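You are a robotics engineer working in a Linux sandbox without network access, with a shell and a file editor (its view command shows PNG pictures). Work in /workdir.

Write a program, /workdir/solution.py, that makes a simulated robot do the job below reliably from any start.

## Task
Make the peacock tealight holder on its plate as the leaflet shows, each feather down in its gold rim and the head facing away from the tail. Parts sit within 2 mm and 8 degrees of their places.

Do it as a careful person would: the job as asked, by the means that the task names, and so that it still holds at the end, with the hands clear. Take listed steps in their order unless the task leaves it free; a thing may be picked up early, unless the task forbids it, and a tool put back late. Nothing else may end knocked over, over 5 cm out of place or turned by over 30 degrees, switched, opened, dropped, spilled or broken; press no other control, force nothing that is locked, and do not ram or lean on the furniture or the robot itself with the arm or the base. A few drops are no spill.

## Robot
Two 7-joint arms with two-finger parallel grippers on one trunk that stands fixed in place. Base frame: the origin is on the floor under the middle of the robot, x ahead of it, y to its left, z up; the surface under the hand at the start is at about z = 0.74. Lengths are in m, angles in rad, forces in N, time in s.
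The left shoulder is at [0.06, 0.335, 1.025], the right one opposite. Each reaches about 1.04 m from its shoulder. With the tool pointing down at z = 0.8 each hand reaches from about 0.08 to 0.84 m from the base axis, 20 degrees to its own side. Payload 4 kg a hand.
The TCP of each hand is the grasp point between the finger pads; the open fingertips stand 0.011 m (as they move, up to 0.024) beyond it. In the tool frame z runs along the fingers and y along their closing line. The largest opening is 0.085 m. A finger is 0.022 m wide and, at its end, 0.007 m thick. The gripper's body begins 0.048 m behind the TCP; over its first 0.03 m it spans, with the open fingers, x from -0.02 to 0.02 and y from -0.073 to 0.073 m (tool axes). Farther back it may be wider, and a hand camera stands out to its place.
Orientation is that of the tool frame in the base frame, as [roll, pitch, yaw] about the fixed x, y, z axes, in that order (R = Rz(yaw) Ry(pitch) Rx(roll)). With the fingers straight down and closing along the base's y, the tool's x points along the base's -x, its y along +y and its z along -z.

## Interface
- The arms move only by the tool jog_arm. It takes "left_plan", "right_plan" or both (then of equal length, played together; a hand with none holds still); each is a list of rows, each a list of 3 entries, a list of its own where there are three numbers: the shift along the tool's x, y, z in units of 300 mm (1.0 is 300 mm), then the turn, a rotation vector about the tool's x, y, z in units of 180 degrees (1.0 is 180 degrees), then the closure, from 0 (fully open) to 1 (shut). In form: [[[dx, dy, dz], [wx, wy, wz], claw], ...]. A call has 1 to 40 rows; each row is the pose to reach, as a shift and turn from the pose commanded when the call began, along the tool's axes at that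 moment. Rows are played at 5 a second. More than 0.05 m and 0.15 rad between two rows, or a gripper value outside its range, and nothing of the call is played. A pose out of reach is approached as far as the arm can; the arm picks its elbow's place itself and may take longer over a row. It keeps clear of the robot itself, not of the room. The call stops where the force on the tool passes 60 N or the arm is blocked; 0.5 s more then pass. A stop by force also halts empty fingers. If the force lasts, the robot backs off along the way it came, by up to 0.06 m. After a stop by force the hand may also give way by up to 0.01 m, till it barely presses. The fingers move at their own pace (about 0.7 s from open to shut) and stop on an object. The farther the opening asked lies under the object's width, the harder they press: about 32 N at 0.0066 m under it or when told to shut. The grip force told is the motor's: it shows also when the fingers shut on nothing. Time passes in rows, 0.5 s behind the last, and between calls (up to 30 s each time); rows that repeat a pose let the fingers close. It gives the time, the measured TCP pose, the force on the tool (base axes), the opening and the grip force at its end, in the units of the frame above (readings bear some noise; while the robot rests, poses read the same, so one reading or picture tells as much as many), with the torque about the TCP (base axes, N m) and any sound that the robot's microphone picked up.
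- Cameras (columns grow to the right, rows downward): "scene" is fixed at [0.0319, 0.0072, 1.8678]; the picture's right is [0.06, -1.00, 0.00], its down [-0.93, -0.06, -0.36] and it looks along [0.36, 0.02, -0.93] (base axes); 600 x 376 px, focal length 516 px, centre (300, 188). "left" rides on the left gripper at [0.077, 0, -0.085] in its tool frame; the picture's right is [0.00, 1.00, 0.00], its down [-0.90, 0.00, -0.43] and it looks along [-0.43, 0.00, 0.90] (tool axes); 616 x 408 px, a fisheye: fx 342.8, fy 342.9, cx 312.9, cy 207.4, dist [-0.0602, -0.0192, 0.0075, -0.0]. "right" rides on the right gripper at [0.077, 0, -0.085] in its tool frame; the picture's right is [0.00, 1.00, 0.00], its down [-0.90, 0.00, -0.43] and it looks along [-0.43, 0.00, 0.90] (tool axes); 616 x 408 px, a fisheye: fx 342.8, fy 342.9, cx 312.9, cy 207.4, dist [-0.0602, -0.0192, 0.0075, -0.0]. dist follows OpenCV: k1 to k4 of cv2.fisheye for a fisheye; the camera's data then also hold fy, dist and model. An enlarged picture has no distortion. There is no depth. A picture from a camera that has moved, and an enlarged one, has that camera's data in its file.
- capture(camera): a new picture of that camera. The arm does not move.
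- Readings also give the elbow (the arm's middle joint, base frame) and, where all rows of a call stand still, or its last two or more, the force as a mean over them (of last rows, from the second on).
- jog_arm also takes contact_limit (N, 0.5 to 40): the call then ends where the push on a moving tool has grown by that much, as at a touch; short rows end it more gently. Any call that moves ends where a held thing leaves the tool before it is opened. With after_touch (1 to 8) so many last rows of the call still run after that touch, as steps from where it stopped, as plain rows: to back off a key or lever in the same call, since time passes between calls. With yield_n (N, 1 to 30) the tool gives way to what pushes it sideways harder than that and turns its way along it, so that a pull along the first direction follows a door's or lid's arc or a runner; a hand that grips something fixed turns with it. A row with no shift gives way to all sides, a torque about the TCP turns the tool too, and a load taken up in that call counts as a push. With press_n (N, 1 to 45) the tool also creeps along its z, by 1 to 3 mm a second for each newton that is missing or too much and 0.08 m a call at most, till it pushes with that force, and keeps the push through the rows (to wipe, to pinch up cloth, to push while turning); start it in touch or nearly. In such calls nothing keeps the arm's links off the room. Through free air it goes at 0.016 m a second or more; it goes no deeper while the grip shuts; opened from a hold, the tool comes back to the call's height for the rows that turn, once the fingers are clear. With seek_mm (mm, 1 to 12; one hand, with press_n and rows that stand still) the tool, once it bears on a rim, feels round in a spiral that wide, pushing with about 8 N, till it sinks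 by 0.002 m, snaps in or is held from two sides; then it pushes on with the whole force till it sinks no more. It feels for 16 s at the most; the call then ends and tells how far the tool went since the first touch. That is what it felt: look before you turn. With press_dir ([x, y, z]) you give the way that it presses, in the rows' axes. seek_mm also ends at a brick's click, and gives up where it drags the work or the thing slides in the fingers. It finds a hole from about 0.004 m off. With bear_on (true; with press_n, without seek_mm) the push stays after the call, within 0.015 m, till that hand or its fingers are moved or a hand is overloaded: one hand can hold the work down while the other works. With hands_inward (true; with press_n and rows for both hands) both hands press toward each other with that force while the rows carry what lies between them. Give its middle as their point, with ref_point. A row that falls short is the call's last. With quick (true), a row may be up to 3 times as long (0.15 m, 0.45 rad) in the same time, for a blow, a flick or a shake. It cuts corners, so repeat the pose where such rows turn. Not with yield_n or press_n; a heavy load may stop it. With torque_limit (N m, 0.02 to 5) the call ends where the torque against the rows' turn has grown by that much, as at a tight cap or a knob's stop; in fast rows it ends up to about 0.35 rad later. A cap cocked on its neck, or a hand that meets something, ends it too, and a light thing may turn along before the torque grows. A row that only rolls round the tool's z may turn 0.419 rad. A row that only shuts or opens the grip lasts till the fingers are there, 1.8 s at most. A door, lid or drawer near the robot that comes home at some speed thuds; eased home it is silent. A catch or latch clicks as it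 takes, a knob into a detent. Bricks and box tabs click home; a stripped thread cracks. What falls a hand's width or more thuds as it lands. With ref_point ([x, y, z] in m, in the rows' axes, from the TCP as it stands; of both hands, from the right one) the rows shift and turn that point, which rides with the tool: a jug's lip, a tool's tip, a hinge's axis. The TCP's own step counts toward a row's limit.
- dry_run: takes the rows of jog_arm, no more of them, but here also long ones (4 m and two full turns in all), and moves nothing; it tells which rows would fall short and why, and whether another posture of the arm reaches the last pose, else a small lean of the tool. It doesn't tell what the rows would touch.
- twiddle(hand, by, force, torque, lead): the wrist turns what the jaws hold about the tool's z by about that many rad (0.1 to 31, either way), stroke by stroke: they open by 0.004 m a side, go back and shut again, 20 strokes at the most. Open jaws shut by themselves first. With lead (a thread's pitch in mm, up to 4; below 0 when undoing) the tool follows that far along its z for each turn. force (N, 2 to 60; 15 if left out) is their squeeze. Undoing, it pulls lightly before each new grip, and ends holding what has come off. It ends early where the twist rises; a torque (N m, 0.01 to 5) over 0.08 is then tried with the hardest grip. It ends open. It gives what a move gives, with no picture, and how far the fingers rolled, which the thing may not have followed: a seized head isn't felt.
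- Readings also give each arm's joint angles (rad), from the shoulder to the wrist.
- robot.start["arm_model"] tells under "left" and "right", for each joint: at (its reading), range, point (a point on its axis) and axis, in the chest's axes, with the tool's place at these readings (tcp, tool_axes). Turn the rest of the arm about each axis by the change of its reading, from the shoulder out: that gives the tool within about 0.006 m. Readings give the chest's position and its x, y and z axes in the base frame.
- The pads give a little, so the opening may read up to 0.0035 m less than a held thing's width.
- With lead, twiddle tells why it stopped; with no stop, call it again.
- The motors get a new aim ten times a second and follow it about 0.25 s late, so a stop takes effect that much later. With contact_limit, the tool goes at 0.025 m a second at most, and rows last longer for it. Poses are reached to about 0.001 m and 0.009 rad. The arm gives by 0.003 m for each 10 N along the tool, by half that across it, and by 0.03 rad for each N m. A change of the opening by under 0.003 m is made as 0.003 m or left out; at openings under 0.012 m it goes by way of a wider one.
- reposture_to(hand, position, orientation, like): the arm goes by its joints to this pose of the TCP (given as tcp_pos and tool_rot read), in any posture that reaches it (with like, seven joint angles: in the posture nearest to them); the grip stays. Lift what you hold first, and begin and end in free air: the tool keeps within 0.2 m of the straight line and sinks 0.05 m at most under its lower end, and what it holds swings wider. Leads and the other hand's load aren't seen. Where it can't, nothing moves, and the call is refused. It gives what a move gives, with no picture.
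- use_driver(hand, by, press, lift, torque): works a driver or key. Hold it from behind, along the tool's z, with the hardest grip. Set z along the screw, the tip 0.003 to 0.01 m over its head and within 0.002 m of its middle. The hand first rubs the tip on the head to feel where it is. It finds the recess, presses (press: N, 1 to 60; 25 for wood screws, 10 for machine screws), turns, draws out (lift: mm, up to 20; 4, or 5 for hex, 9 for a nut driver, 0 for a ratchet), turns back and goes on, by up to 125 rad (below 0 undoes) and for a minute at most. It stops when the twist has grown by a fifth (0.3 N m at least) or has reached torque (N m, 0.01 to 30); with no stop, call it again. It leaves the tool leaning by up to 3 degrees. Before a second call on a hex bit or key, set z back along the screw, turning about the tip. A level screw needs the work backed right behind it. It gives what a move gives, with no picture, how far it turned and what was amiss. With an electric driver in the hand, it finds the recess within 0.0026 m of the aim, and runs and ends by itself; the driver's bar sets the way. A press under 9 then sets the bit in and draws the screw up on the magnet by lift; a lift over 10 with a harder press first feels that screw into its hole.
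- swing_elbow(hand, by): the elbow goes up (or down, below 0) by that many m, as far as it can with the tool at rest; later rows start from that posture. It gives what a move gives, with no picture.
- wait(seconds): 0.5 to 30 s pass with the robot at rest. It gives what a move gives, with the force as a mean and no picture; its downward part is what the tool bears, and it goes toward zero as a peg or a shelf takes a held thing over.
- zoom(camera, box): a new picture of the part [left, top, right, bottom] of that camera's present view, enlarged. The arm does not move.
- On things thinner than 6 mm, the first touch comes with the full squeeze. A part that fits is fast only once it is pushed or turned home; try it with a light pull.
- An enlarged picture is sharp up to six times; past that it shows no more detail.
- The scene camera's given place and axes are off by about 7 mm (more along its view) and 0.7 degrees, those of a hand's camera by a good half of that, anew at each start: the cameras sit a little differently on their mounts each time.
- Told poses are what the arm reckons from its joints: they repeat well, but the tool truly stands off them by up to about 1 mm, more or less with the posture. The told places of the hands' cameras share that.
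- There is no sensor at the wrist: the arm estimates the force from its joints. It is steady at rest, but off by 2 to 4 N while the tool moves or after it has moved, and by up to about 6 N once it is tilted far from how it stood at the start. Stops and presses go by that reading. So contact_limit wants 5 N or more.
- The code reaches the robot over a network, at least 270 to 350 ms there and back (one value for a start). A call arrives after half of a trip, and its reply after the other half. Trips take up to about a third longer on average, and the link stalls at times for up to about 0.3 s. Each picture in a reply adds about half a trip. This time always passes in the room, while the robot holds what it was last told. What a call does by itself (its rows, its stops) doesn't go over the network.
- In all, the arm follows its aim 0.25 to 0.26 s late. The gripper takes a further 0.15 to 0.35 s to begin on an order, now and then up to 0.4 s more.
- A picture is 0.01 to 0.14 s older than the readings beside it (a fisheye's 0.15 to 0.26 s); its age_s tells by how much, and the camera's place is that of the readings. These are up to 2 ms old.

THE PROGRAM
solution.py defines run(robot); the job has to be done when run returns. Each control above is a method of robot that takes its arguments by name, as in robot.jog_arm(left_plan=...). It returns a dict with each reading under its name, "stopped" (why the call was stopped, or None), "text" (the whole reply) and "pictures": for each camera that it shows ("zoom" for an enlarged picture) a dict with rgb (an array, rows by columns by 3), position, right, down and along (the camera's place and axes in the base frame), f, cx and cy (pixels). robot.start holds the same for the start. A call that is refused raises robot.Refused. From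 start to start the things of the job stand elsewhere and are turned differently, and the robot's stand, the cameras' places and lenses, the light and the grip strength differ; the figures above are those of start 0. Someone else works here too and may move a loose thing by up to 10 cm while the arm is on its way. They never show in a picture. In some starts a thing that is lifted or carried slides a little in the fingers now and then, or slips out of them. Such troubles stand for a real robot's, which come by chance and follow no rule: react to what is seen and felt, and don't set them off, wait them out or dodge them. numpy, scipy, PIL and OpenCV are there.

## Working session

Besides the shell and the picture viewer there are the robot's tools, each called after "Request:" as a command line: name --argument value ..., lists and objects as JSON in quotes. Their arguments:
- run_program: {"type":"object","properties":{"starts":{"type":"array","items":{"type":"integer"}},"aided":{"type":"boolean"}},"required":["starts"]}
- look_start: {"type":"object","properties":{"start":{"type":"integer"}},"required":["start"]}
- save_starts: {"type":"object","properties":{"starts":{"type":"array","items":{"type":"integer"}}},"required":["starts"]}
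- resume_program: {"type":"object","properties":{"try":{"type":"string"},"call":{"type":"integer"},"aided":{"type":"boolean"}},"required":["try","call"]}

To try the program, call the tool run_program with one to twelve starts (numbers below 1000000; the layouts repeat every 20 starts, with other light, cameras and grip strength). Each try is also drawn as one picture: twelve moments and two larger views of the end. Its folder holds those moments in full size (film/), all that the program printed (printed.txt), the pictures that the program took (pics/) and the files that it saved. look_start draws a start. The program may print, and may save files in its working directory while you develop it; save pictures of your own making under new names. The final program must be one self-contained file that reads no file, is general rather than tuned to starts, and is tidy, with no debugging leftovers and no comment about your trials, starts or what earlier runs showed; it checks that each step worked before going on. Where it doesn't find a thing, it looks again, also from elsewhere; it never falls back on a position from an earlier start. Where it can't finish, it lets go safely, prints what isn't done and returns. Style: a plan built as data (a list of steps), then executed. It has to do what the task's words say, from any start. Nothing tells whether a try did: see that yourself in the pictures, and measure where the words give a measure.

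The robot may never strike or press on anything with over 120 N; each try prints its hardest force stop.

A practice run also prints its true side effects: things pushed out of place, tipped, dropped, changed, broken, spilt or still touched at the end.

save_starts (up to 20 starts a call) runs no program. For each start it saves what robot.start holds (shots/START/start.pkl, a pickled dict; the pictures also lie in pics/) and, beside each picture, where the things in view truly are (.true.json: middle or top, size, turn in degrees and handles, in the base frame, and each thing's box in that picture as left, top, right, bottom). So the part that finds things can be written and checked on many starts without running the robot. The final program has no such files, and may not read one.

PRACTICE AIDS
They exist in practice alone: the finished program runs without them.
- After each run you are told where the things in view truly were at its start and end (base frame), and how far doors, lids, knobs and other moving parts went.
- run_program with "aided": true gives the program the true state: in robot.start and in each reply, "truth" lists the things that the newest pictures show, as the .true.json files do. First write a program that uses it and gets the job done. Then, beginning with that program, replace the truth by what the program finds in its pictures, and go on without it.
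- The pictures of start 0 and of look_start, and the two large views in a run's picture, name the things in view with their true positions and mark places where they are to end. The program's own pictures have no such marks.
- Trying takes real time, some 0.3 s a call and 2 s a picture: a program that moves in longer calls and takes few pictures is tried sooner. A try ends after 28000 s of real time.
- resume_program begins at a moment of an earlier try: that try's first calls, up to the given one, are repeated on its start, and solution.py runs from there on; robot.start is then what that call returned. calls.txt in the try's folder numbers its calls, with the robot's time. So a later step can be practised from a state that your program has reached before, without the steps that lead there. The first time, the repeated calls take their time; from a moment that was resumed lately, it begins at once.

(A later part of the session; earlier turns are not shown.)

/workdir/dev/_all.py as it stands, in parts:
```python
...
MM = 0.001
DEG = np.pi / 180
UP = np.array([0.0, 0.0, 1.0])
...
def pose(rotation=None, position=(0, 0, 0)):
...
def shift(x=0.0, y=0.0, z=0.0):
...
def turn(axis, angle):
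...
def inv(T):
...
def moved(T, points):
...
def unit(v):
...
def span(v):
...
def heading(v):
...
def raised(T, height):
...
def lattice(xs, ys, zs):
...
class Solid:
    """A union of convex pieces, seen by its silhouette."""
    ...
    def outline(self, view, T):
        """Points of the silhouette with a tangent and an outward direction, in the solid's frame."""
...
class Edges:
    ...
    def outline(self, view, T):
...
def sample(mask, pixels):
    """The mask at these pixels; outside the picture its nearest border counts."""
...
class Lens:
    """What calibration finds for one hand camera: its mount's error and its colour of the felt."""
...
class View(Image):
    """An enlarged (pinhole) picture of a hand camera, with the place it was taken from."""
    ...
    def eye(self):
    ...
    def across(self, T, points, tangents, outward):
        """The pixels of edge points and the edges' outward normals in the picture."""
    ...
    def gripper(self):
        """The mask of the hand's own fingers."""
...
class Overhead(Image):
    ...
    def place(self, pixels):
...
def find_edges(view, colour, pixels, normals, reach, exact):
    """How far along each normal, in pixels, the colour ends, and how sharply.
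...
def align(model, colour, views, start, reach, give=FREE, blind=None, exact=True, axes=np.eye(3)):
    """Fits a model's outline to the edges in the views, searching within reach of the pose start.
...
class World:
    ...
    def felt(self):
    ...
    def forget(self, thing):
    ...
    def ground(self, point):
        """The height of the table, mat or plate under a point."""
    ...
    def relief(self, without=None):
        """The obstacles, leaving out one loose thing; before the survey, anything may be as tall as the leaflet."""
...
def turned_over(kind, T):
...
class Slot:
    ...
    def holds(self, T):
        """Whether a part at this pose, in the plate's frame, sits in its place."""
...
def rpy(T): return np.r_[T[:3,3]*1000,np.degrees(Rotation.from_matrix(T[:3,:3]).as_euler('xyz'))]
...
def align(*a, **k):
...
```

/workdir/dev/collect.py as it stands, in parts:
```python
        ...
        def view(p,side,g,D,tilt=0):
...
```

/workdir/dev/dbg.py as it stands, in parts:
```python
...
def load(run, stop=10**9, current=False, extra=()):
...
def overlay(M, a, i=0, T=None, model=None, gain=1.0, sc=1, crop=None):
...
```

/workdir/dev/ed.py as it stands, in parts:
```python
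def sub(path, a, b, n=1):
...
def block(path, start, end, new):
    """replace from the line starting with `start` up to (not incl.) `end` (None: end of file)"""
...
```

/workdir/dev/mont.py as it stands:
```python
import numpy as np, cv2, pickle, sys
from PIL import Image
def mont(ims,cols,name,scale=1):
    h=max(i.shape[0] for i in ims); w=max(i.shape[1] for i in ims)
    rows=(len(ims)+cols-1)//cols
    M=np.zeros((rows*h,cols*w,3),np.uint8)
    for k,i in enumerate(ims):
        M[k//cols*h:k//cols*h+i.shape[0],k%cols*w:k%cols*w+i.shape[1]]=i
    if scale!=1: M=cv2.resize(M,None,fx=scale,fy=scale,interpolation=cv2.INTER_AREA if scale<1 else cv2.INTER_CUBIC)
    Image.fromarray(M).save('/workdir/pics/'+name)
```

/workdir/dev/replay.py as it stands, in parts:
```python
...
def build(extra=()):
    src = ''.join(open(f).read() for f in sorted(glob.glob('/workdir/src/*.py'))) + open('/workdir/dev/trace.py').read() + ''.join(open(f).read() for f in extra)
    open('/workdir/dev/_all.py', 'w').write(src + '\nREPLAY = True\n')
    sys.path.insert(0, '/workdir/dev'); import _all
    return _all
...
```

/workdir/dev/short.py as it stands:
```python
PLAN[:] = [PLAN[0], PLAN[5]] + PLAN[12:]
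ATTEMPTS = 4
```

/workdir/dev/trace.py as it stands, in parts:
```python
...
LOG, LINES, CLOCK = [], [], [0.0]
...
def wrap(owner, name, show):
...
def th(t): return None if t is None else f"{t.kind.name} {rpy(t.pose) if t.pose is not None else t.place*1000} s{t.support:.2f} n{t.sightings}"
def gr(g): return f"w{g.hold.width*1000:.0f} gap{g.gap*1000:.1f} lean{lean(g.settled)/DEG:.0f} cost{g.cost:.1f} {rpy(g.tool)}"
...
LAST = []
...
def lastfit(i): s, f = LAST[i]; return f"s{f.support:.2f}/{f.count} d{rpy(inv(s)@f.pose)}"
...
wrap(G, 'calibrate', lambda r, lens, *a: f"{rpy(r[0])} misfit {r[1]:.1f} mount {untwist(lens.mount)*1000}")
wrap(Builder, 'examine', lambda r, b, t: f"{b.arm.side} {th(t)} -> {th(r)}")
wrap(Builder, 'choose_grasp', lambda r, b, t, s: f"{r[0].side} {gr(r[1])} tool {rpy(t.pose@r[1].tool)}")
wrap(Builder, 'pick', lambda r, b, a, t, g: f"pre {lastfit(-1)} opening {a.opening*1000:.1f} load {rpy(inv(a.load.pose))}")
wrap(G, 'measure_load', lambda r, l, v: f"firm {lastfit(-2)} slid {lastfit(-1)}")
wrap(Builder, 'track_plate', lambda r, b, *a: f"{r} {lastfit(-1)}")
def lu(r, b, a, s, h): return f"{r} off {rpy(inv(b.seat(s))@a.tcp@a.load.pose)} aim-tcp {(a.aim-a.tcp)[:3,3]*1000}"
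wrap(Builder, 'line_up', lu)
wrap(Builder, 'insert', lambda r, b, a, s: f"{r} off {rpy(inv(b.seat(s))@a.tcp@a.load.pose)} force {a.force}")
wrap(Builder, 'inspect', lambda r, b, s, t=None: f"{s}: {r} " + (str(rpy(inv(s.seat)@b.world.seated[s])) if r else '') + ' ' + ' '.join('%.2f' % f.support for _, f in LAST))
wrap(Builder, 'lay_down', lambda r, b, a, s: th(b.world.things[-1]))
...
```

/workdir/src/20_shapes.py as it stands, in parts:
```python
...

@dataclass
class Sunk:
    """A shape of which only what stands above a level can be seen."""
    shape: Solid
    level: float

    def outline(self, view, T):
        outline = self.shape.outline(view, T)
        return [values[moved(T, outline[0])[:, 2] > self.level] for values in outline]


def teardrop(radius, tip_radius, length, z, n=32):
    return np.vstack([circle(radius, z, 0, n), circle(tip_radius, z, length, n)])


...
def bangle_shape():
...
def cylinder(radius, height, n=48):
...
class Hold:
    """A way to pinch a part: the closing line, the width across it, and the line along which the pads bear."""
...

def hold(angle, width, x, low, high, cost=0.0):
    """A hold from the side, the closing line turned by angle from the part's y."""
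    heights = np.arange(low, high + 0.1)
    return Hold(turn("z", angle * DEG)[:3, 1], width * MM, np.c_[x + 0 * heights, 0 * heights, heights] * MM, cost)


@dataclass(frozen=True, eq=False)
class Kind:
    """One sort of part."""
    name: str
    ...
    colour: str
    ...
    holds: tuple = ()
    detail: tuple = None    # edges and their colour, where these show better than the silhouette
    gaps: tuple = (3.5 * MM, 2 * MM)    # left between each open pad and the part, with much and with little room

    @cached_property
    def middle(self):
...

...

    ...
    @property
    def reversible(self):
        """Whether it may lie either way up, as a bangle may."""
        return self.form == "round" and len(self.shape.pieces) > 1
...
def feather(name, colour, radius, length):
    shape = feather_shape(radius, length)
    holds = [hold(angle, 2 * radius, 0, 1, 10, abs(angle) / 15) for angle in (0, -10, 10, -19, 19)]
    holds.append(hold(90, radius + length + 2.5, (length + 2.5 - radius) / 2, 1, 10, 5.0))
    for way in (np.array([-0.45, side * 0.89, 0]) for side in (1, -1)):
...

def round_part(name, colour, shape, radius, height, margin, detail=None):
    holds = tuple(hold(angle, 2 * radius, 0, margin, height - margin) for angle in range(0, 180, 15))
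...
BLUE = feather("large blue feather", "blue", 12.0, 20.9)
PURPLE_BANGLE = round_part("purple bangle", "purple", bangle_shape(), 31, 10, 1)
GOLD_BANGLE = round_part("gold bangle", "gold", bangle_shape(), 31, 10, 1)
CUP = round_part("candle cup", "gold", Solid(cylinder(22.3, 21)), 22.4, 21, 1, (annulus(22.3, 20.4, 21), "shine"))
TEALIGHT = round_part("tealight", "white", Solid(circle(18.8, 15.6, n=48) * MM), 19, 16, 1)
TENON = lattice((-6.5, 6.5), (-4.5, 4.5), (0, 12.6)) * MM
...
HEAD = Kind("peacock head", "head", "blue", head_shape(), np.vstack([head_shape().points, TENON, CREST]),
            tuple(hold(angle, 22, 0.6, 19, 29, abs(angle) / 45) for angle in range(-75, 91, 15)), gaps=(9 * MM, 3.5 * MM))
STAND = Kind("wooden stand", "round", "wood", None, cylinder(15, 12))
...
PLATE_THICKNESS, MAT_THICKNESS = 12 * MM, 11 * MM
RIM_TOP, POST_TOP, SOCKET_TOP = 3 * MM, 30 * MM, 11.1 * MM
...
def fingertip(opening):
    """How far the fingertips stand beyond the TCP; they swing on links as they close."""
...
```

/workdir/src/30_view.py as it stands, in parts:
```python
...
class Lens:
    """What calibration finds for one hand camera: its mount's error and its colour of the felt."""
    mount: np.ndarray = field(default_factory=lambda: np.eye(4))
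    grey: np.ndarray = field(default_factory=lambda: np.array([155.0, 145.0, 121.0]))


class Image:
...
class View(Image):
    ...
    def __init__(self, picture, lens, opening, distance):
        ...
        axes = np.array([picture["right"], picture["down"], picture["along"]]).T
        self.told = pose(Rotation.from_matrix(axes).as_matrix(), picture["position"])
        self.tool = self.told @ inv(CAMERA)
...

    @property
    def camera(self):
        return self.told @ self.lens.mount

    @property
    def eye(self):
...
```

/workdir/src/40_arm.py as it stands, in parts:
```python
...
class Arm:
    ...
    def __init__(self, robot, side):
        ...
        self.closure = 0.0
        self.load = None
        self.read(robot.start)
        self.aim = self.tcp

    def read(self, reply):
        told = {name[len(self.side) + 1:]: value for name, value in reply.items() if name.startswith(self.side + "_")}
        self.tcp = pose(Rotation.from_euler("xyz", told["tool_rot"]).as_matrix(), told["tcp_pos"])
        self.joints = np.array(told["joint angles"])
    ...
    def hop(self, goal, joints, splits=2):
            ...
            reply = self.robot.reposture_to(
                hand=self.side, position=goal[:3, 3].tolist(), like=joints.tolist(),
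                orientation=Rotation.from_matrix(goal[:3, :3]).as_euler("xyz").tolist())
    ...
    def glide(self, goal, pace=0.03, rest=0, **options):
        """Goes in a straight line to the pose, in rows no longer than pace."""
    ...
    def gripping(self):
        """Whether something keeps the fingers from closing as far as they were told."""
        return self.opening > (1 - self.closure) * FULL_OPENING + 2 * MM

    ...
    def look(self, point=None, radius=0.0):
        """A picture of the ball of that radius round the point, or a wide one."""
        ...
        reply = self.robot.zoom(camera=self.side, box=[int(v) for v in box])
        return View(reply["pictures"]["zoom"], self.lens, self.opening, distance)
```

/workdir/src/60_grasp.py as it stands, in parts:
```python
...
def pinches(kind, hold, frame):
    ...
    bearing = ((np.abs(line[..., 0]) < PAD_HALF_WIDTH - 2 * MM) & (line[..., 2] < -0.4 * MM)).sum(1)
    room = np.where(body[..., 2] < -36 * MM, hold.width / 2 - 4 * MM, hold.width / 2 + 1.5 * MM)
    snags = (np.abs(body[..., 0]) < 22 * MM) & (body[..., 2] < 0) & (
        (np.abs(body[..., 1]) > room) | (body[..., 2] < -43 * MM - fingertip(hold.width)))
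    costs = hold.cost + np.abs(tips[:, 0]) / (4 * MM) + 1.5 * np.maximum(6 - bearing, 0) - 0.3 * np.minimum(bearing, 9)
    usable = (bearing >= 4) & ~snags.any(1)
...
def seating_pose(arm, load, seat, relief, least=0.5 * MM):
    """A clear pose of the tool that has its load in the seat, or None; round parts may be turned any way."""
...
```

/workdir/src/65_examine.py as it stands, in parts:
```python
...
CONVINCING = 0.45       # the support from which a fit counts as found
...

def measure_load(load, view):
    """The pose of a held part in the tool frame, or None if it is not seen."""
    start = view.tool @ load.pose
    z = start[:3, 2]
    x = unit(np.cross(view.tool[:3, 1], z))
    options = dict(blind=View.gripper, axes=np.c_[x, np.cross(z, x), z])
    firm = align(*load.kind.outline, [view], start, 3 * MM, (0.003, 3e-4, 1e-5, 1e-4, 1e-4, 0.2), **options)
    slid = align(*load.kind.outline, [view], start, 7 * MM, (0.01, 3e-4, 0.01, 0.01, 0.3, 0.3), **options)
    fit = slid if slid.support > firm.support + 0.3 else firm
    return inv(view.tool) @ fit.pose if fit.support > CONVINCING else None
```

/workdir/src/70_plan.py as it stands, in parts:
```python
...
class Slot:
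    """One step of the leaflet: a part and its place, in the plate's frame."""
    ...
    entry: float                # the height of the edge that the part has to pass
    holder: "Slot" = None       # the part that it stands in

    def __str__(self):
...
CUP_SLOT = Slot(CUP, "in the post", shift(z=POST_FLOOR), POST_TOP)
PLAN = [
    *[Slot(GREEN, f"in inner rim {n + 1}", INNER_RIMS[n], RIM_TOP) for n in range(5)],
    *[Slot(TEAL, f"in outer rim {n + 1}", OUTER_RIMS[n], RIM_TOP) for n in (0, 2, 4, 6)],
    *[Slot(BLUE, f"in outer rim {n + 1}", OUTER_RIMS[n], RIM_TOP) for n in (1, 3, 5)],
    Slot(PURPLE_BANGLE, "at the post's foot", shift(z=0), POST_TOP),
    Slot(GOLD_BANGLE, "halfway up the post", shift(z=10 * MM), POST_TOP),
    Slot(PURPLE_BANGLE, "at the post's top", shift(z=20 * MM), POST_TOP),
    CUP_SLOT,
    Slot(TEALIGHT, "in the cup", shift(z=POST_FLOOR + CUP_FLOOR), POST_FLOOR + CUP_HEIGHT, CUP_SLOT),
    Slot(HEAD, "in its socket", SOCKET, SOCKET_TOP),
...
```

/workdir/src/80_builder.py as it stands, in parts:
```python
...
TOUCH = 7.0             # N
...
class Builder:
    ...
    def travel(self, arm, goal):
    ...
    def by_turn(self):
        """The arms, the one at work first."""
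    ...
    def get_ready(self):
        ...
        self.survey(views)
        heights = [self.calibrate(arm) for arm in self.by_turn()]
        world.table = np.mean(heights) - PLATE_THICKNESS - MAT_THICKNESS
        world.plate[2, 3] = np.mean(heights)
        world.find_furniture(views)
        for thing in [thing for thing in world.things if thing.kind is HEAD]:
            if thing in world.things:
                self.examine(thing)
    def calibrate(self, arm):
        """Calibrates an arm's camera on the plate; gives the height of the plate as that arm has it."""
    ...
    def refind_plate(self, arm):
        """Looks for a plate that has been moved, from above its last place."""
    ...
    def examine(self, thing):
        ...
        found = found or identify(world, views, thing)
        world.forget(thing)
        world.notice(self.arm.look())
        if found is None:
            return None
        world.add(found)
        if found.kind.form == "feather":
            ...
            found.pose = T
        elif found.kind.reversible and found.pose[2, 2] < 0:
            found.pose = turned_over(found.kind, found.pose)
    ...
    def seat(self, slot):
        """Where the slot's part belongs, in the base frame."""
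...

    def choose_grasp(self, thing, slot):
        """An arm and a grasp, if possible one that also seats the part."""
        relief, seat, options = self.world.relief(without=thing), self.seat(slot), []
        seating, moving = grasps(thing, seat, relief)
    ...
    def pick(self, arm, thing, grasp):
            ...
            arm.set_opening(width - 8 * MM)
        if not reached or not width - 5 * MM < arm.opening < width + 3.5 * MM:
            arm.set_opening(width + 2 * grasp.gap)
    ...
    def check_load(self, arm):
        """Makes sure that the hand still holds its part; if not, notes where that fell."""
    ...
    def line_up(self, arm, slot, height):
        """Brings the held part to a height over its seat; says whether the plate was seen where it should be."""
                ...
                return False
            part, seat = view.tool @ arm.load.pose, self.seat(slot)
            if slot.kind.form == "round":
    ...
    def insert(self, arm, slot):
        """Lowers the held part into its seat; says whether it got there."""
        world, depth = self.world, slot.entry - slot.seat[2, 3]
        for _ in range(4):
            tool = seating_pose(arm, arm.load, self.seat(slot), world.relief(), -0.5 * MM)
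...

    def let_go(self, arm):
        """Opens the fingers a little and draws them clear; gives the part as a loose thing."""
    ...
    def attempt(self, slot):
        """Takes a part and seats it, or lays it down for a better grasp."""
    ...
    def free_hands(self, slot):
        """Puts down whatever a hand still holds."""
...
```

```bash
cd /workdir/dev && cat > t16.py <<'E'
from dbg import *
M=build()
D=pickle.load(open('inhand.pkl','rb'))
ims=[]
for d in D:
    v=M.View(d['pic'],M.Lens(d['mount'],d['grey']),d['opening'],d['distance'])
    kind={'green':M.GREEN,'teal':M.TEAL}[d['colour']]
    s=d['start']; z=s[:3,2]; x=M.unit(np.cross(v.tool[:3,1],z))
    o=dict(blind=M.View.gripper,axes=np.c_[x,np.cross(z,x),z])
    out=[]
    for sc in (1,0.96,0.93,0.9):
        shape=M.Solid(kind.shape.points*(1,sc,1))
        firm=M.align(shape,'shade',[v],s,0.003,(0.003,1e-3,1e-5,1e-4,1e-4,0.2),**o)
        noz=M.align(shape,'shade',[v],s,0.005,(0.01,1e-3,0.01,1e-4,1e-4,0.3),**o)
        out.append('%.2f x%4.1f  %.2f z%4.1f'%(firm.support,M.rpy(M.inv(s)@firm.pose)[0],noz.support,M.rpy(M.inv(s)@noz.pose)[2]))
        if sc==0.93:
            a=dict(views=[v],fit=firm,masks=[None],model=shape,colour='x',call=d['call'])
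            ims.append(cv2.resize(overlay(M,a,0,gain=1.8,crop=100,sc=3),(500,500)))
    print(d['run'],d['call'],round(d['opening']*1000,1),' | '.join(out))
mont([ims[i] for i in (0,1,4,9,11,13)],3,'m.png')
E
python t16.py
```

```text
012_start0 74 15.0 0.78 x 1.1  0.91 z-2.6 | 0.95 x 1.1  0.95 z-1.4 | 0.95 x 1.2  0.95 z-0.7 | 0.95 x 1.3  0.95 z-0.0
012_start0 105 22.4 0.66 x 0.9  0.93 z-3.2 | 0.67 x 1.4  1.00 z-1.8 | 1.00 x 1.8  1.00 z-0.9 | 0.99 x 2.0  0.96 z 0.2
012_start0 126 22.4 0.68 x 0.9  0.92 z-2.8 | 0.71 x 1.5  1.00 z-1.5 | 1.00 x 1.8  1.00 z-0.6 | 1.00 x 2.0  1.00 z 0.5
012_start0 147 22.4 0.57 x 0.7  0.93 z-2.6 | 0.96 x 1.3  1.00 z-1.3 | 1.00 x 1.6  1.00 z-0.4 | 1.00 x 1.7  1.00 z 0.6
012_start0 171 22.4 0.45 x-0.2  0.80 z-6.1 | 0.60 x 0.4  0.97 z-3.9 | 0.63 x 0.9  1.00 z-2.9 | 0.62 x 1.2  1.00 z-2.0
012_start1 59 14.8 0.86 x-0.3  1.00 z-1.5 | 1.00 x-0.3  1.00 z-0.6 | 1.00 x-0.3  1.00 z 0.1 | 1.00 x-0.2  1.00 z 0.9
012_start1 84 15.2 0.91 x-0.3  0.96 z-1.2 | 0.96 x-0.2  0.96 z-0.2 | 0.96 x-0.2  0.96 z 0.6 | 0.84 x-0.2  0.96 z 1.6
012_start1 112 14.8 0.86 x-0.3  0.95 z-1.5 | 0.95 x-0.3  0.98 z-0.6 | 0.95 x-0.2  0.95 z 0.1 | 0.95 x-0.2  0.95 z 1.0
012_start1 136 15.2 0.86 x-0.3  0.98 z-1.3 | 0.96 x-0.3  0.98 z-0.3 | 0.96 x-0.3  0.96 z 0.4 | 0.88 x-0.3  0.96 z 1.4
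012_start5 81 15.2 0.73 x-0.5  0.98 z-2.6 | 0.98 x-0.4  0.98 z-1.4 | 0.98 x-0.2  0.96 z-0.8 | 0.98 x-0.1  0.98 z 0.3
012_start5 105 15.2 0.73 x 0.1  0.98 z-2.5 | 0.96 x 0.0  0.96 z-1.5 | 0.98 x 0.3  0.98 z-0.8 | 0.96 x 0.3  0.96 z 0.4
012_start5 129 15.2 0.64 x-0.1  1.00 z-3.6 | 0.63 x 0.1  1.00 z-2.9 | 0.67 x 0.3  1.00 z-2.3 | 0.83 x 0.8  1.00 z-1.4
012_start11 58 14.9 0.81 x-0.3  1.00 z-2.7 | 1.00 x-0.4  1.00 z-1.6 | 1.00 x-0.4  1.00 z-0.5 | 1.00 x-0.4  1.00 z 0.6
012_start11 93 22.4 0.56 x-0.8  0.95 z-3.0 | 0.65 x-0.3  1.00 z-1.7 | 1.00 x 0.1  1.00 z-0.8 | 1.00 x 0.3  0.96 z 0.3
012_start11 117 22.4 0.84 x-0.1  0.83 z-2.8 | 1.00 x 0.0  1.00 z 0.3 | 0.99 x 0.4  1.00 z 1.2 | 0.59 x 0.6  0.96 z 2.3
```

View /workdir/pics/m.png

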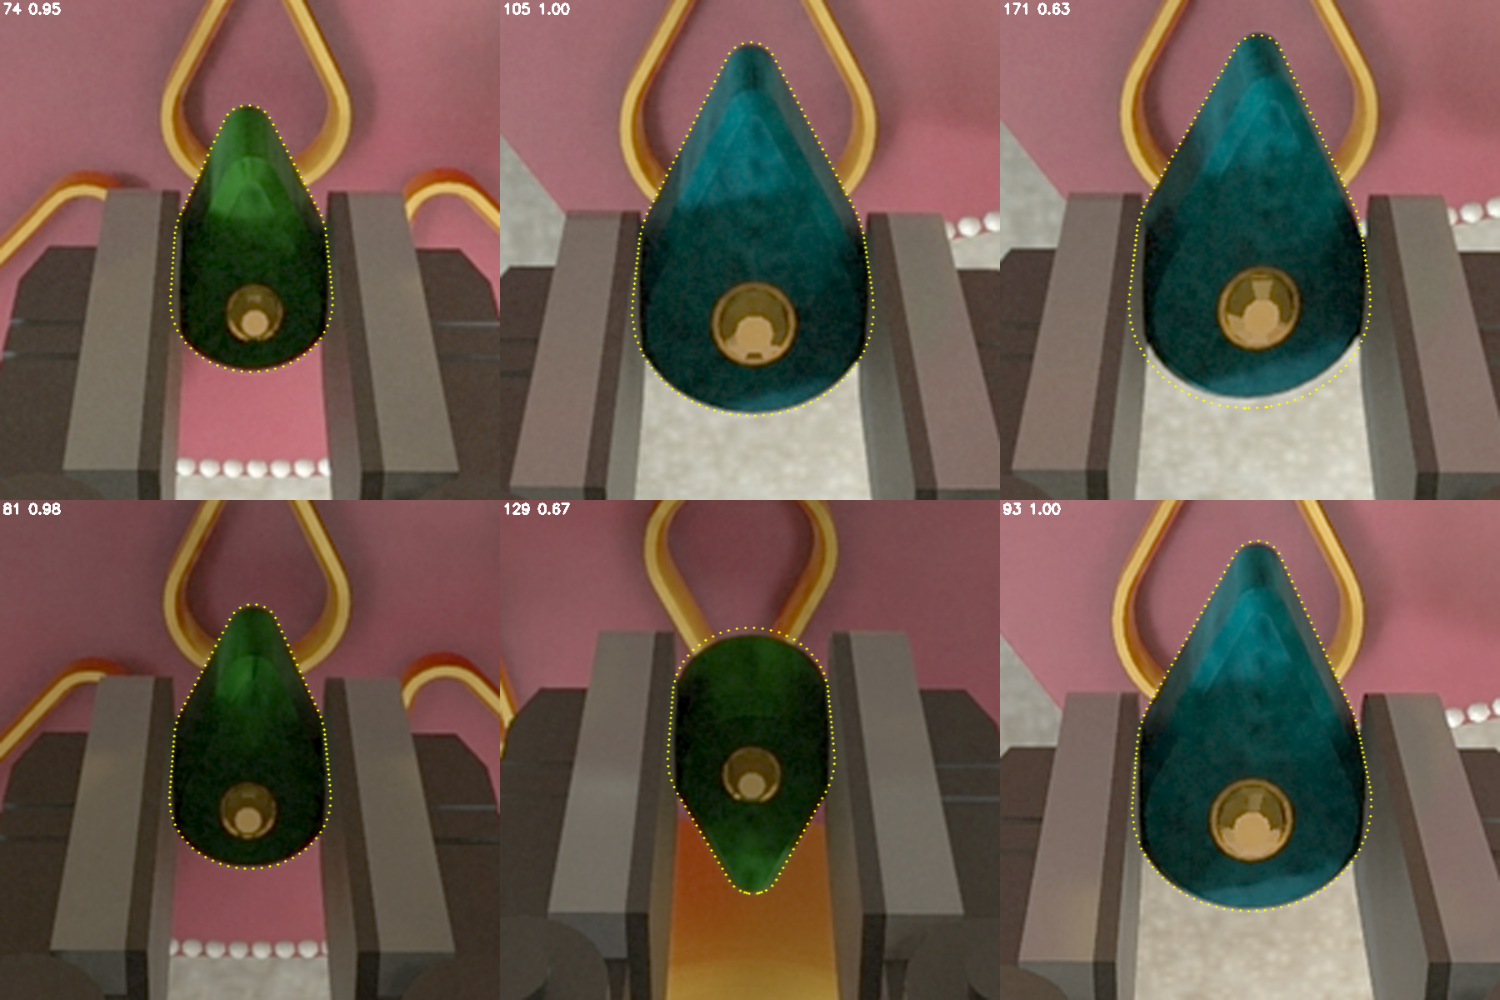

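```bash
cd /workdir/dev && cat > t19.py <<'E'
from dbg import *
M=build()
D=pickle.load(open('feathers.pkl','rb'))
import collections
res=collections.defaultdict(list)
for d in D:
    if d['sunk'] or d['colour']=='blue' or abs(d['pose'][2,2])<0.99 or d['support']<0.5: continue
    vs=[M.View(p,M.Lens(m,g),o,di) for p,m,g,o,di in d['views']]
    kind={'green':M.GREEN,'teal':M.TEAL,'blue':M.BLUE}[d['colour']]
    s=d['pose']
    if s[2,2]<-0.9: s=M.turned_over(kind,s)
    for vi,v in enumerate(vs):
        f=M.align(kind.shape,'shade',[v],s,0.002,M.SLIDING,blind=M.View.gripper)
        ol=kind.shape.outline(v,f.pose); px,ac=v.across(f.pose,*ol)
        ok=~M.sample(v.gripper(),px)
        off,sh=M.find_edges(v,'shade',px,ac,0.0012/v.cell,True)
        off=off*v.cell*1000; P=ol[0]*1000
        R=kind.holds[0].width*500; L=P[:,0].max()
        zones=dict(round=P[:,0]<-R*0.6, side=(abs(P[:,0])<R*0.4), flank=(P[:,0]>R*0.5)&(P[:,0]<L-4), tip=P[:,0]>L-2)
        for zn,m in zones.items():
            for hn,h in dict(low=P[:,2]<1.5,mid=(P[:,2]>=1.5)&(P[:,2]<10),top=P[:,2]>=10).items():
                k=m&h&ok&(sh>0.12)
                if k.sum()>1: res[d['colour'],zn,hn].append(np.median(off[k]))
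for k in sorted(res): print(k,len(res[k]),'%.2f +- %.2f'%(np.median(res[k]),np.std(res[k])))
E
python t19.py
```

```text
('green', 'flank', 'low') 30 0.00 +- 0.05
('green', 'flank', 'top') 21 0.00 +- 0.04
('green', 'round', 'low') 16 0.01 +- 0.09
('green', 'round', 'mid') 13 0.04 +- 0.03
('green', 'round', 'top') 30 0.02 +- 0.09
('green', 'side', 'low') 33 -0.01 +- 0.06
('green', 'side', 'mid') 20 0.02 +- 0.03
('green', 'side', 'top') 33 -0.00 +- 0.06
('green', 'tip', 'low') 30 0.04 +- 0.08
('green', 'tip', 'mid') 18 0.05 +- 0.08
('green', 'tip', 'top') 21 0.02 +- 0.05
('teal', 'flank', 'low') 16 0.00 +- 0.09
('teal', 'flank', 'top') 11 -0.03 +- 0.23
('teal', 'round', 'low') 5 -0.01 +- 0.09
('teal', 'round', 'mid') 4 0.06 +- 0.04
('teal', 'round', 'top') 16 -0.01 +- 0.07
('teal', 'side', 'low') 17 0.00 +- 0.17
('teal', 'side', 'mid') 11 0.00 +- 0.18
('teal', 'side', 'top') 17 -0.02 +- 0.08
('teal', 'tip', 'low') 16 -0.00 +- 0.17
('teal', 'tip', 'mid') 10 0.04 +- 0.20
('teal', 'tip', 'top') 11 -0.03 +- 0.31
```

```bash
cd /workdir/dev && python - <<'E'
from ed import *
# --- shapes
sub('20_shapes.py','''def teardrop(''','''@dataclass
class Squeezed:
    """A soft shape, pressed by a matrix that works in its own frame."""
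    shape: Solid
    matrix: np.ndarray

    def outline(self, view, T):
        points, tangents, outward = self.shape.outline(view, T @ self.matrix)
        return moved(self.matrix, points), tangents, outward


def teardrop(''')
block('20_shapes.py','def hold(angle','@dataclass(frozen=True, eq=False)','''def hold(angle, width, low, high, cost=0.0, x=0.0, y=0.0):
    """A hold from the side through the point x, y; the closing line is turned by angle from the part's y."""
    heights = np.arange(low, high + 0.1)
    return Hold(turn("z", angle * DEG)[:3, 1], width * MM, lattice((x,), (y,), heights) * MM, cost)


''')
sub('20_shapes.py','hold(angle, 2 * radius, 0, 1, 10, abs(angle) / 15)','hold(angle, 2 * radius, 1, 10, abs(angle) / 15)')
sub('20_shapes.py','hold(90, radius + length + 2.5, (length + 2.5 - radius) / 2, 1, 10, 5.0)','hold(90, radius + length + 2.5, 1, 10, 5.0, x=(length + 2.5 - radius) / 2)')
block('20_shapes.py','def round_part(','GREEN =','''def bangle(name, colour):
    """A bangle is soft; it stays round only when it is held by its wall."""
    inner = np.sqrt(26.7 ** 2 - 11 ** 2)        # where the flat pad comes to rest inside it
    holds = [hold(angle, 31 - inner, 1, 10, 0.0, *turn("z", angle * DEG)[:2, 1] * (31 + inner) / 2) for angle in range(0, 360, 20)]
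    return Kind(name, "round", colour, bangle_shape(), cylinder(31, 10), tuple(holds), gaps=(4 * MM, 3 * MM))


def round_part(name, colour, shape, radius, height, detail=None):
    holds = tuple(hold(angle, 2 * radius, 1, height - 1) for angle in range(0, 180, 15))
    return Kind(name, "round", colour, shape, cylinder(radius, height), holds, detail)


''')
sub('20_shapes.py','round_part("purple bangle", "purple", bangle_shape(), 31, 10, 1)','bangle("purple bangle", "purple")')
sub('20_shapes.py','round_part("gold bangle", "gold", bangle_shape(), 31, 10, 1)','bangle("gold bangle", "gold")')
sub('20_shapes.py','22.4, 21, 1, (annulus','22.4, 21, (annulus')
sub('20_shapes.py','19, 16, 1)','19, 16)')
sub('20_shapes.py','hold(angle, 22, 0.6, 19, 29, abs(angle) / 45)','hold(angle, 22, 19, 29, abs(angle) / 45, x=0.6)')
sub('20_shapes.py','''    def reversible(self):
        """Whether it may lie either way up, as a bangle may."""''','''    def is_ring(self):''')
for f in ('20_shapes.py','80_builder.py'): sub(f,'.reversible','.is_ring',0)
# --- grasps
block('60_grasp.py','    room = np.where(','    costs = hold.cost','''    x, y, z = np.abs(body[..., 0]), np.abs(body[..., 1]) - hold.width / 2, body[..., 2]
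    snags = (x < 13 * MM) & (z < 0) & (1.5 * MM < y) & (y < 25 * MM)
    snags |= (x < 22 * MM) & ((z < -36 * MM) & (y > -4 * MM) | (z < -43 * MM - fingertip(hold.width)))
''')
# --- plan
sub('70_plan.py','''    holder: "Slot" = None       # the part that it stands in
''','''    drop: float = 0.0           # how far above its seat the fingers have to let it go
    holder: "Slot" = None       # the part that it stands in
''')
block('70_plan.py','    Slot(PURPLE_BANGLE, "at the post\'s foot"','    CUP_SLOT,','''    *[Slot(kind, f"number {n + 1} on the post", shift(z=10 * n * MM), POST_TOP, POST_TOP - (10 * n + 3.5) * MM)
      for n, kind in enumerate((PURPLE_BANGLE, GOLD_BANGLE, PURPLE_BANGLE))],
''')
sub('70_plan.py','CUP_HEIGHT, CUP_SLOT)','CUP_HEIGHT, holder=CUP_SLOT)')
# --- examine
block('65_examine.py','def measure_load(',None,'''def measure_load(load, view):
    """The pose of a held part in the tool frame, given its height and tilt there; None if it is not seen so."""
    model, colour = load.kind.outline
    if not load.kind.is_ring:
        squeeze = np.diag([1, min(view.opening / load.grasp.hold.width, 1), 1, 1])
        model = Squeezed(model, inv(load.pose) @ squeeze @ load.pose)
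    start = view.tool @ load.pose
    z = start[:3, 2]
    x = unit(np.cross(view.tool[:3, 1], z))
    fit = align(model, colour if load.kind.form == "round" else "shade", [view], start, 3 * MM,
                (0.003, 0.001, 1e-5, 1e-4, 1e-4, 0.2), View.gripper, axes=np.c_[x, np.cross(z, x), z])
    return inv(view.tool) @ fit.pose if fit.support > CONVINCING else None


''')
# --- builder
sub('80_builder.py','''    def choose_grasp(''','''    def target(self, slot):
        """Where the hand has to bring the slot's part."""
        return raised(self.seat(slot), slot.drop)

    def choose_grasp(''')
sub('80_builder.py','self.world.relief(without=thing), self.seat(slot), []','self.world.relief(without=thing), self.target(slot), []')
sub('80_builder.py','part, seat = view.tool @ arm.load.pose, self.seat(slot)','part, seat = view.tool @ arm.load.pose, self.target(slot)')
block('80_builder.py','        world, depth = self.world, slot.entry - slot.seat[2, 3]\n        for _ in range(4):','    def let_go(','''        world, depth = self.world, slot.entry - slot.seat[2, 3] - slot.drop
        for _ in range(4):
            tool = seating_pose(arm, arm.load, self.target(slot), world.relief(), -0.5 * MM)
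            if tool is None:
                return False
            self.travel(arm, raised(tool, depth + 25 * MM))
            if not self.line_up(arm, slot, depth + 3 * MM):
                arm.glide(raised(arm.aim, 0.04))
                self.refind_plate(arm)
                continue
            height = (arm.tcp @ arm.load.pose)[2, 3] - self.target(slot)[2, 3]
            arm.glide(raised(arm.aim, -height - 0.3 * MM), pace=1.2 * MM, contact_limit=TOUCH)
            self.check_load(arm)
            if (arm.tcp @ arm.load.pose)[2, 3] - self.target(slot)[2, 3] < max(1.5 * MM, depth - 6 * MM):
                return True
            arm.glide(raised(arm.aim, 0.02), pace=0.005)
        return False

''')
sub('80_builder.py','''        world.forget(thing)
        below =''','''        world.forget(thing)
        seen = measure_load(arm.load, arm.look(thing.place, 0.06))
        if seen is not None:
            arm.load.pose = seen
        below =''')
sub('80_builder.py','not width - 5 * MM < arm.opening < width + 3.5 * MM','not (arm.gripping and arm.opening < width + 3.5 * MM)')
sub('40_arm.py','FULL_OPENING + 2 * MM','FULL_OPENING + 1.5 * MM')
E
python - <<'E'
import re
s=open('trace.py').read()
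s=s.replace('''wrap(G, 'measure_load', lambda r, l, v: f"firm {lastfit(-2)} slid {lastfit(-1)}")''','''def truth(p, T=np.eye(4)):
    r = LOG[-1][2] if LOG and not isinstance(LOG[-1][2], str) else {}
    ts = r.get('truth'); ts = ts.get('things') if isinstance(ts, dict) else ts
    if not ts: return ''
    t = min(ts, key=lambda t: span(np.array(t['centre'])-p)+('plate' in t['name']))
    return f"TRUE {t['name'][:12]} {moved(inv(T),t['centre'])*1000} yaw{t['yaw']-heading(T[:3,0])/DEG:.0f} tilt{t['tilt']}"
def ml(r, l, v):
    P = l.pose if r is None else r
    return f"{lastfit(-1)} mid {moved(P,l.kind.middle)*1000} " + truth(moved(v.tool@P, l.kind.middle), v.tool)
wrap(G, 'measure_load', ml)''')
s=s.replace('''f"{b.arm.side} {th(t)} -> {th(r)}")''','''f"{b.arm.side} {th(t)} -> {th(r)} " + (f"mid {r.place*1000} "+truth(r.place) if r else ''))''')
s=s.replace("inv(b.seat(s))@a.tcp","inv(b.target(s))@a.tcp")
s=s.replace("""' '.join('%.2f' % f.support for _, f in LAST))""","""' '.join('%.2f' % f.support for _, f in LAST) + ' ' + truth(moved(b.seat(s), s.kind.middle), b.seat(s)))""")
open('trace.py','w').write(s)
open('short.py','w').write('''PLAN[:] = [PLAN[0], PLAN[5]] + PLAN[12:]
ATTEMPTS = 3
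def execute(builder, plan):
    for slot in plan:
        for _ in range(ATTEMPTS):
            try: builder.attempt(slot)
            except Trouble as trouble:
                print(f"{slot}: {trouble}"); builder.free_hands(slot)
            if slot in builder.world.seated: break
        else:
            if slot.kind.form == 'round': builder.world.seated[slot] = slot.seat
''')
E
cd /workdir && ./build.sh dev/trace.py dev/short.py && cd dev && cat > t20.py <<'E'
from dbg import *
M,R,A,B=load('012_start11',136,current=True)
print('\n'.join(l for l in M.LINES if not l.startswith('   '))[-1500:])
w=B.world
for t in w.things:
    if t.kind.is_ring and t.pose is not None:
        for slot in M.PLAN[12:15]:
            a,g=B.choose_grasp(t,slot); print(a.side,M.gr(g))
E
time python t20.py 2>&1 | tail -30
```

```text
calls 53 sim 186 cpu 11 real 10
replay: diverged at 53: zoom for jog_arm
rge blue feather [451.6 112.6 758. ] s0.80 n7
      purple bangle [297.1 -69.6 758. ] s0.80 n6
      large teal feather [552.6 181.7 758. ] s0.80 n5
      large blue feather [637.9 191.  747. ] s0.80 n5
      purple bangle [ 459.7 -347.1  758. ] s0.80 n6
      tealight [ 607.9 -358.6  747. ] s0.80 n1
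      wooden stand [ 546.  -361.6  758. ] s0.80 n5
      peacock head [ 578.  -471.9  747. ] s0.80 n5
      gold bangle [ 365.5 -427.5  758. ] s0.80 n5
      candle cup [ 328.5 -343.9  758. ] s0.80 n4
      tealight [176.5 138.  747. ] s0.80 n1
      purple bangle [ 438.5 -355.5  758. ] s0.80 n2
      tealight [ 330.1 -345.4  758. ] s0.80 n1
      tealight [ 609.4 -335.3  747. ] s0.80 n2 
[  27     96] calibrate [445.5 -75.1 763.9   0.    0.   -0.1] misfit 0.8 mount [-0.   1.3 -2.3  0.1  1.8 -5.2] 
[  35    150] calibrate [444.7 -75.3 762.9   0.    0.   -0.1] misfit 1.1 mount [-5.1  0.7  7.8  6.1  2.9 -3.6] 
[  42    164] examine right peacock head [ 578.  -471.9  747. ] s0.80 n5 -> peacock head [ 569.7 -430.9  754.3   98.4  -23.9    8.9] s0.66 n1 mid [ 581.1 -469.7  750.2] TRUE peacock head [ 581. -469.  750.] yaw-147 tilt97 
[  47    174] examine right small green feather [383.8 109.5 758. ] s0.80 n6 -> small green feather [386.6 106.7 751.4   0.    0.  -60.8] s1.00 n1 mid [388.4 103.5 756.8] TRUE large blue f [452. 105. 757.] yaw85 tilt0 
[  47    174] choose_grasp right w16 gap3.5 lean0 cost-1.8 [  0.    0.   28.7 180.    0.  180. ] tool [386.6 106.7 780.2 180.   -0.  119.2] 
Traceback (most recent call last):
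  File "/workdir/dev/t20.py", line 6, in <module>
    if t.kind.is_ring and t.pose is not None:
       ^^^^^^^^^^^^^^
  File "/workdir/dev/_all.py", line 256, in is_ring
    return self.form == "round" and len(self.shape.pieces) > 1
                                        ^^^^^^^^^^^^^^^^^
AttributeError: 'NoneType' object has no attribute 'pieces'
real	0m11.091s
user	0m10.699s
sys	0m0.596s
```

```bash
cd /workdir/dev && cat > t21.py <<'E'
from dbg import *
M=build()
D=pickle.load(open('inhand.pkl','rb'))
for d in D:
    L=pickle.load(open(f"../runs/{d['run']}/log.pkl",'rb'))['log']
    v=M.View(d['pic'],M.Lens(d['mount'],d['grey']),d['opening'],d['distance'])
    kind={'green':M.GREEN,'teal':M.TEAL}[d['colour']]
    M.LOG[:]=L[:d['call']]
    p=M.moved(d['start'],kind.middle)
    print(d['run'],d['call'],M.moved(M.inv(v.tool),p)*1000, M.truth(p,v.tool))
E
python t21.py; cat > t20.py <<'E'
from dbg import *
M,R,A,B=load('012_start11',50,current=True)
w=B.world
for t in w.things:
    if t.kind in (M.PURPLE_BANGLE,M.GOLD_BANGLE):
        t.pose=M.pose(None,(*t.place[:2],w.ground(t.place)))
        for slot in M.PLAN[12:15]:
            try: a,g=B.choose_grasp(t,slot); print(a.side,M.gr(g))
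            except M.Trouble as e: print(e)
E
time python t20.py 2>&1 | tail -30
```

```text
012_start0 74 [ 3.2  0.  22.8] TRUE small green  [115.8 -99.5  62.7] yaw-128 tilt0
012_start0 105 [ 5.7  0.  22.4] TRUE large teal f [ 8.2 -0.8 23.4] yaw-179 tilt1
012_start0 126 [ 5.7  0.  22.3] TRUE large teal f [ 8.3 -1.  23.1] yaw-181 tilt1
012_start0 147 [ 5.5  0.  22.9] TRUE large teal f [ 7.9 -0.7 23.3] yaw-181 tilt2
012_start0 171 [ 5.4 -0.  22.3] TRUE large teal f [ 5.8 -0.9 25.8] yaw-183 tilt7
012_start1 59 [ 3.3  0.  22.2] TRUE candle cup [-117.6 -102.2   58.6] yaw-228 tilt0
012_start1 84 [ 4.   0.  22.6] TRUE candle cup [-117.9 -101.2   58.9] yaw-228 tilt0
012_start1 112 [ 3.5  0.  22.8] TRUE candle cup [-118.5 -101.4   59.2] yaw-228 tilt0
012_start1 136 [ 3.6  0.  23.1] TRUE candle cup [-118.3 -100.6   59.7] yaw-228 tilt0
012_start5 81 [ 3.5  0.  22.8] TRUE candle cup [-123.3   -5.1   59.6] yaw-188 tilt0
012_start5 105 [ 4.  -0.  22.5] TRUE candle cup [-123.1   -5.2   58.5] yaw-188 tilt0
012_start5 129 [-3.5  0.  22.1] TRUE candle cup [123.5   5.4  58.7] yaw-8 tilt0
012_start11 58 [-4.1 -0.  23.2] TRUE purple silk  [-109.4  143.3   65. ] yaw-33 tilt21
012_start11 93 [ 5.6  0.  22.3] TRUE large teal f [ 5.4  0.2 22. ] yaw-181 tilt1
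012_start11 117 [ 5.6  0.  24.9] TRUE large teal f [ 6.7  0.4 23.5] yaw-182 tilt2
calls 50 sim 181 cpu 11 real 10
replay: end
right w7 gap4.0 lean0 cost-0.8 [-24.  -13.8  28.7 180.    0.  120. ]
right w7 gap4.0 lean0 cost-0.8 [-24.  -13.8  28.7 180.    0.  120. ]
right w7 gap4.0 lean0 cost-0.8 [-24.  -13.8  28.7 180.    0.  120. ]
right w7 gap4.0 lean0 cost-0.8 [ 27.2   4.8  28.7 180.    0.  100. ]
right w7 gap4.0 lean0 cost-0.8 [ 27.2   4.8  28.7 180.    0.  100. ]
right w7 gap4.0 lean0 cost-0.8 [ 27.2   4.8  28.7 180.    0.  100. ]
right w7 gap4.0 lean0 cost-0.8 [ 24.  -13.8  28.7 180.    0.   60. ]
right w7 gap4.0 lean0 cost-0.8 [ 24.  -13.8  28.7 180.    0.   60. ]
right w7 gap4.0 lean0 cost-0.8 [ 24.  -13.8  28.7 180.    0.   60. ]
right w7 gap4.0 lean0 cost-0.8 [-27.2  -4.8  28.7 180.    0.  100. ]
right w7 gap4.0 lean0 cost-0.8 [-27.2  -4.8  28.7 180.    0.  100. ]
right w7 gap4.0 lean0 cost-0.8 [-27.2  -4.8  28.7 180.    0.  100. ]
real	0m39.473s
user	0m39.076s
sys	0m0.558s
```

```bash
cd /workdir/dev && cat > t22.py <<'E'
from dbg import *
import sys
M=build()
run,a,b,name=sys.argv[1],int(sys.argv[2]),int(sys.argv[3]),sys.argv[4]
L=pickle.load(open(f"../runs/{run}/log.pkl",'rb'))['log']
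side='right'
for i in range(a,b):
    n,k,r=L[i]
    if isinstance(r,str): continue
    side=k.get('hand') or k.get('camera') or ('left' if 'left_plan' in k else 'right')
    p=r.get(side+'_tcp_pos'); s=''
    if n=='zoom':
        v=M.View(dict(r['pictures']['zoom'],rgb=np.zeros((2,2,3))),M.Lens(),0,0.1); p=v.tool[:3,3]; s=str(M.rpy(v.tool)[3:])
    else: s=str(np.degrees(r[side+'_tool_rot']))
    ts=r.get('truth') or []; ts=ts.get('things') if isinstance(ts,dict) else ts
    ts=[t for t in ts if name in t['name']]
    t=min(ts,key=lambda t:np.linalg.norm(np.array(t['centre'])-p)) if ts else None
    print(i,n[:5],np.array(p)*1000,s,r.get(side+'_gripper_width'),r.get(side+'_gripper_force'),r.get(side+'_wrist_force'),(t['centre'],t['yaw'],t['tilt']) if t else '')
E
python t22.py 012_start0 115 128 teal
```

```text
115 zoom [ 272.1 -171.6  876. ] [179.9   0.   89.7] None None None ([0.324, -0.117, 0.757], -89.0, 0)
116 zoom [ 272.1 -171.6  876. ] [179.9   0.   89.7] None None None ([0.324, -0.117, 0.757], -89.0, 0)
117 repos [ 324.9 -124.1  804.7] [180.    0.1  90.1] 0.0847 0.1 [-0.7, 1.3, -0.6] ([0.324, -0.117, 0.757], -89.0, 0)
118 jog_a [ 325.2 -123.8  804.8] [-180.     0.1   90.6] 0.0313 0.0 [-1.0, 1.1, -0.1] ([0.324, -0.117, 0.757], -89.0, 0)
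119 zoom [ 325.7 -124.8  805.5] [180.    0.1  90.7] None None None ([0.324, -0.117, 0.757], -89.0, 0)
120 jog_a [ 324.7 -124.4  793.4] [-180.     0.1   90.6] 0.0313 0.1 [-0.1, 0.4, -2.1] ([0.324, -0.117, 0.757], -89.0, 0)
121 jog_a [ 325.  -124.1  779.5] [-180.     0.1   90.6] 0.0313 0.1 [-0.5, 0.7, -0.3] ([0.324, -0.117, 0.757], -89.0, 0)
122 jog_a [ 325.  -124.   779.8] [-180.     0.1   90.6] 0.0224 23.5 [-0.4, 0.7, 0.0] ([0.325, -0.117, 0.757], -90.0, 1)
123 jog_a [ 324.4 -124.2  801.8] [-180.     0.    90.6] 0.0224 24.4 [-0.4, -0.4, -1.3] ([0.325, -0.117, 0.779], -90.0, 1)
124 repos [394.9 -79.4 819.6] [-180.     0.1   89.7] 0.0224 24.5 [-1.0, 0.5, -1.4] ([0.395, -0.072, 0.797], -91.0, 1)
125 zoom [395.9 -80.3 820.1] [179.9   0.1  89.7] None None None ([0.395, -0.072, 0.797], -91.0, 1)
126 jog_a [394.9 -79.4 819.6] [-180.     0.    89.7] 0.0224 24.1 [-1.0, 0.4, -1.3] ([0.395, -0.072, 0.797], -91.0, 1)
127 repos [ 324.7 -124.7  809.8] [179.9   0.   89.7] 0.0224 24.0 [0.5, 0.8, -0.5] ([0.325, -0.117, 0.787], -91.0, 1)
```

```bash
cd /workdir/dev && cat > t23.py <<'E'
from dbg import *
import sys
M=build()
np.set_printoptions(precision=2)
for run in ['012_start0','012_start1','012_start5','012_start11']:
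    L=pickle.load(open(f"../runs/{run}/log.pkl",'rb'))['log']
    last={}; out={'left':[],'right':[]}; base={'left':[],'right':[]}
    for n,k,r in L:
        if isinstance(r,str): continue
        if n=='zoom':
            side=k['camera']
            v=M.View(dict(r['pictures']['zoom'],rgb=np.zeros((2,2,3))),M.Lens(),0,0.1)
            out[side].append(M.rpy(M.inv(last[side])@v.tool)); base[side].append((v.tool-last[side])[:3,3]*1000)
        else:
            for side in ('left','right'):
                last[side]=M.pose(M.Rotation.from_euler('xyz',r[side+'_tool_rot']).as_matrix(),r[side+'_tcp_pos'])
    for s in out:
        print(run,s,len(out[s]),np.mean(out[s],0),np.std(out[s],0),'base',np.mean(base[s],0),np.std(base[s],0))
print([k for k in L[-1][2]]); print([ (k) for n,k,r in L if n=='zoom'][0], [list(r) for n,k,r in L if n=='zoom'][0])
print([r['text'] for n,k,r in L if n=='zoom'][20])
E
python t23.py
```

```text
012_start0 left 8 [ 0.43  0.28  0.41  0.02 -0.   -0.02] [0.41 0.48 0.17 0.04 0.05 0.03] base [-0.72  0.28 -0.41] [0.17 0.2  0.17]
012_start0 right 54 [-0.78  0.23 -0.28  0.04 -0.02 -0.04] [0.4  0.76 0.32 0.05 0.05 0.04] base [ 0.65 -0.94  0.26] [0.29 0.19 0.31]
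012_start1 left 8 [-0.49 -0.21  0.33  0.02  0.06  0.05] [0.54 0.41 0.13 0.09 0.08 0.03] base [ 0.74 -0.17 -0.33] [0.32 0.25 0.13]
012_start1 right 37 [ 0.71 -0.29 -0.43  0.09 -0.05  0.01] [0.35 0.59 0.22 0.07 0.08 0.05] base [-0.7   0.7   0.42] [0.23 0.16 0.22]
012_start5 left 30 [ 0.21  0.12  0.43 -0.01 -0.01 -0.  ] [0.37 0.59 0.24 0.06 0.06 0.08] base [-0.57 -0.33 -0.43] [0.22 0.26 0.24]
012_start5 right 15 [-0.68  0.15 -0.38  0.   -0.03 -0.  ] [0.38 0.75 0.16 0.07 0.06 0.03] base [ 1.05 -0.22  0.38] [0.16 0.09 0.16]
012_start11 left 26 [ 0.23 -0.28  0.28  0.02 -0.04  0.01] [0.45 0.45 0.32 0.07 0.06 0.04] base [-0.59 -0.14 -0.29] [0.31 0.25 0.32]
012_start11 right 37 [ 0.06  0.38 -0.24  0.01 -0.02  0.  ] [0.57 0.68 0.22 0.07 0.06 0.03] base [ 0.85 -0.3   0.24] [0.28 0.23 0.22]
['stopped', 'text', 'time', 'left_tcp_pos', 'left_tool_rot', 'left_wrist_force', 'left_ft_torque', 'left_gripper_width', 'left_gripper_force', 'left_joint angles', 'left_elbow', 'right_tcp_pos', 'right_tool_rot', 'right_wrist_force', 'right_ft_torque', 'right_gripper_width', 'right_gripper_force', 'right_joint angles', 'right_elbow', 'chest position', 'chest axes', 'truth', 'pictures']
{'camera': 'left', 'box': [70, 0, 556, 370]} ['stopped', 'text', '0.75 times; it has an f, cx and cy of its own', 'truth', 'pictures']
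2.69 times; it has an f, cx and cy of its own
```

```bash
cd /workdir/dev && python - <<'E'
from ed import *
sub('20_shapes.py','''    @property
    def is_ring(self):
        return self.form == "round" and len(self.shape.pieces) > 1

''','')
sub('20_shapes.py','''with much and with little room
''','''with much and with little room
    is_ring: bool = False
''')
sub('20_shapes.py','gaps=(4 * MM, 3 * MM))','gaps=(4 * MM, 3 * MM), is_ring=True)')
sub('30_view.py','''    """What calibration finds for one hand camera: its mount's error and its colour of the felt."""
    mount: np.ndarray = field(default_factory=lambda: np.eye(4))
''','''    """What calibration finds for one hand camera: the errors of its mount and its height, and its colour of the felt."""
    mount: np.ndarray = field(default_factory=lambda: np.eye(4))
''')
sub('30_view.py','''121.0]))
''','''121.0]))
    lift: float = 0.0
''')
sub('30_view.py','picture["position"])','picture["position"] + UP * lens.lift)')
sub('40_arm.py','''        self.load = None
        self.read''','''        self.load = None
        self.bias = np.zeros(3)     # from where the tool reads to where its camera's place puts it
        self.read''')
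sub('40_arm.py','told["tcp_pos"])','told["tcp_pos"] + self.bias)')
sub('40_arm.py','position=goal[:3, 3].tolist()','position=(goal[:3, 3] - self.bias).tolist()')
sub('40_arm.py','''        return View(reply["pictures"]["zoom"], self.lens, self.opening, distance)
''','''        view = View(reply["pictures"]["zoom"], self.lens, self.opening, distance)
        error = view.tool[:3, 3] - self.tcp[:3, 3]
        self.bias, self.aim, self.tcp = self.bias + error, shift(*error) @ self.aim, shift(*error) @ self.tcp
        return view
''')
sub('80_builder.py','''        world.plate[2, 3] = np.mean(heights)
''','''        world.plate[2, 3] = np.mean(heights)
        for arm, height in heights.items():
            arm.lens.lift += world.plate[2, 3] - height
''')
sub('80_builder.py','heights = [self.calibrate(arm) for arm in self.by_turn()]','heights = {arm: self.calibrate(arm) for arm in self.by_turn()}')
sub('80_builder.py','''        world.table = np.mean(heights) - PLATE_THICKNESS - MAT_THICKNESS
        world.plate[2, 3] = np.mean(heights)
''','''        world.plate[2, 3] = np.mean(list(heights.values()))
        world.table = world.plate[2, 3] - PLATE_THICKNESS - MAT_THICKNESS
''')
E
cd /workdir && ./build.sh dev/trace.py dev/short.py && python -c "import solution"
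```

```text
(no output)
```

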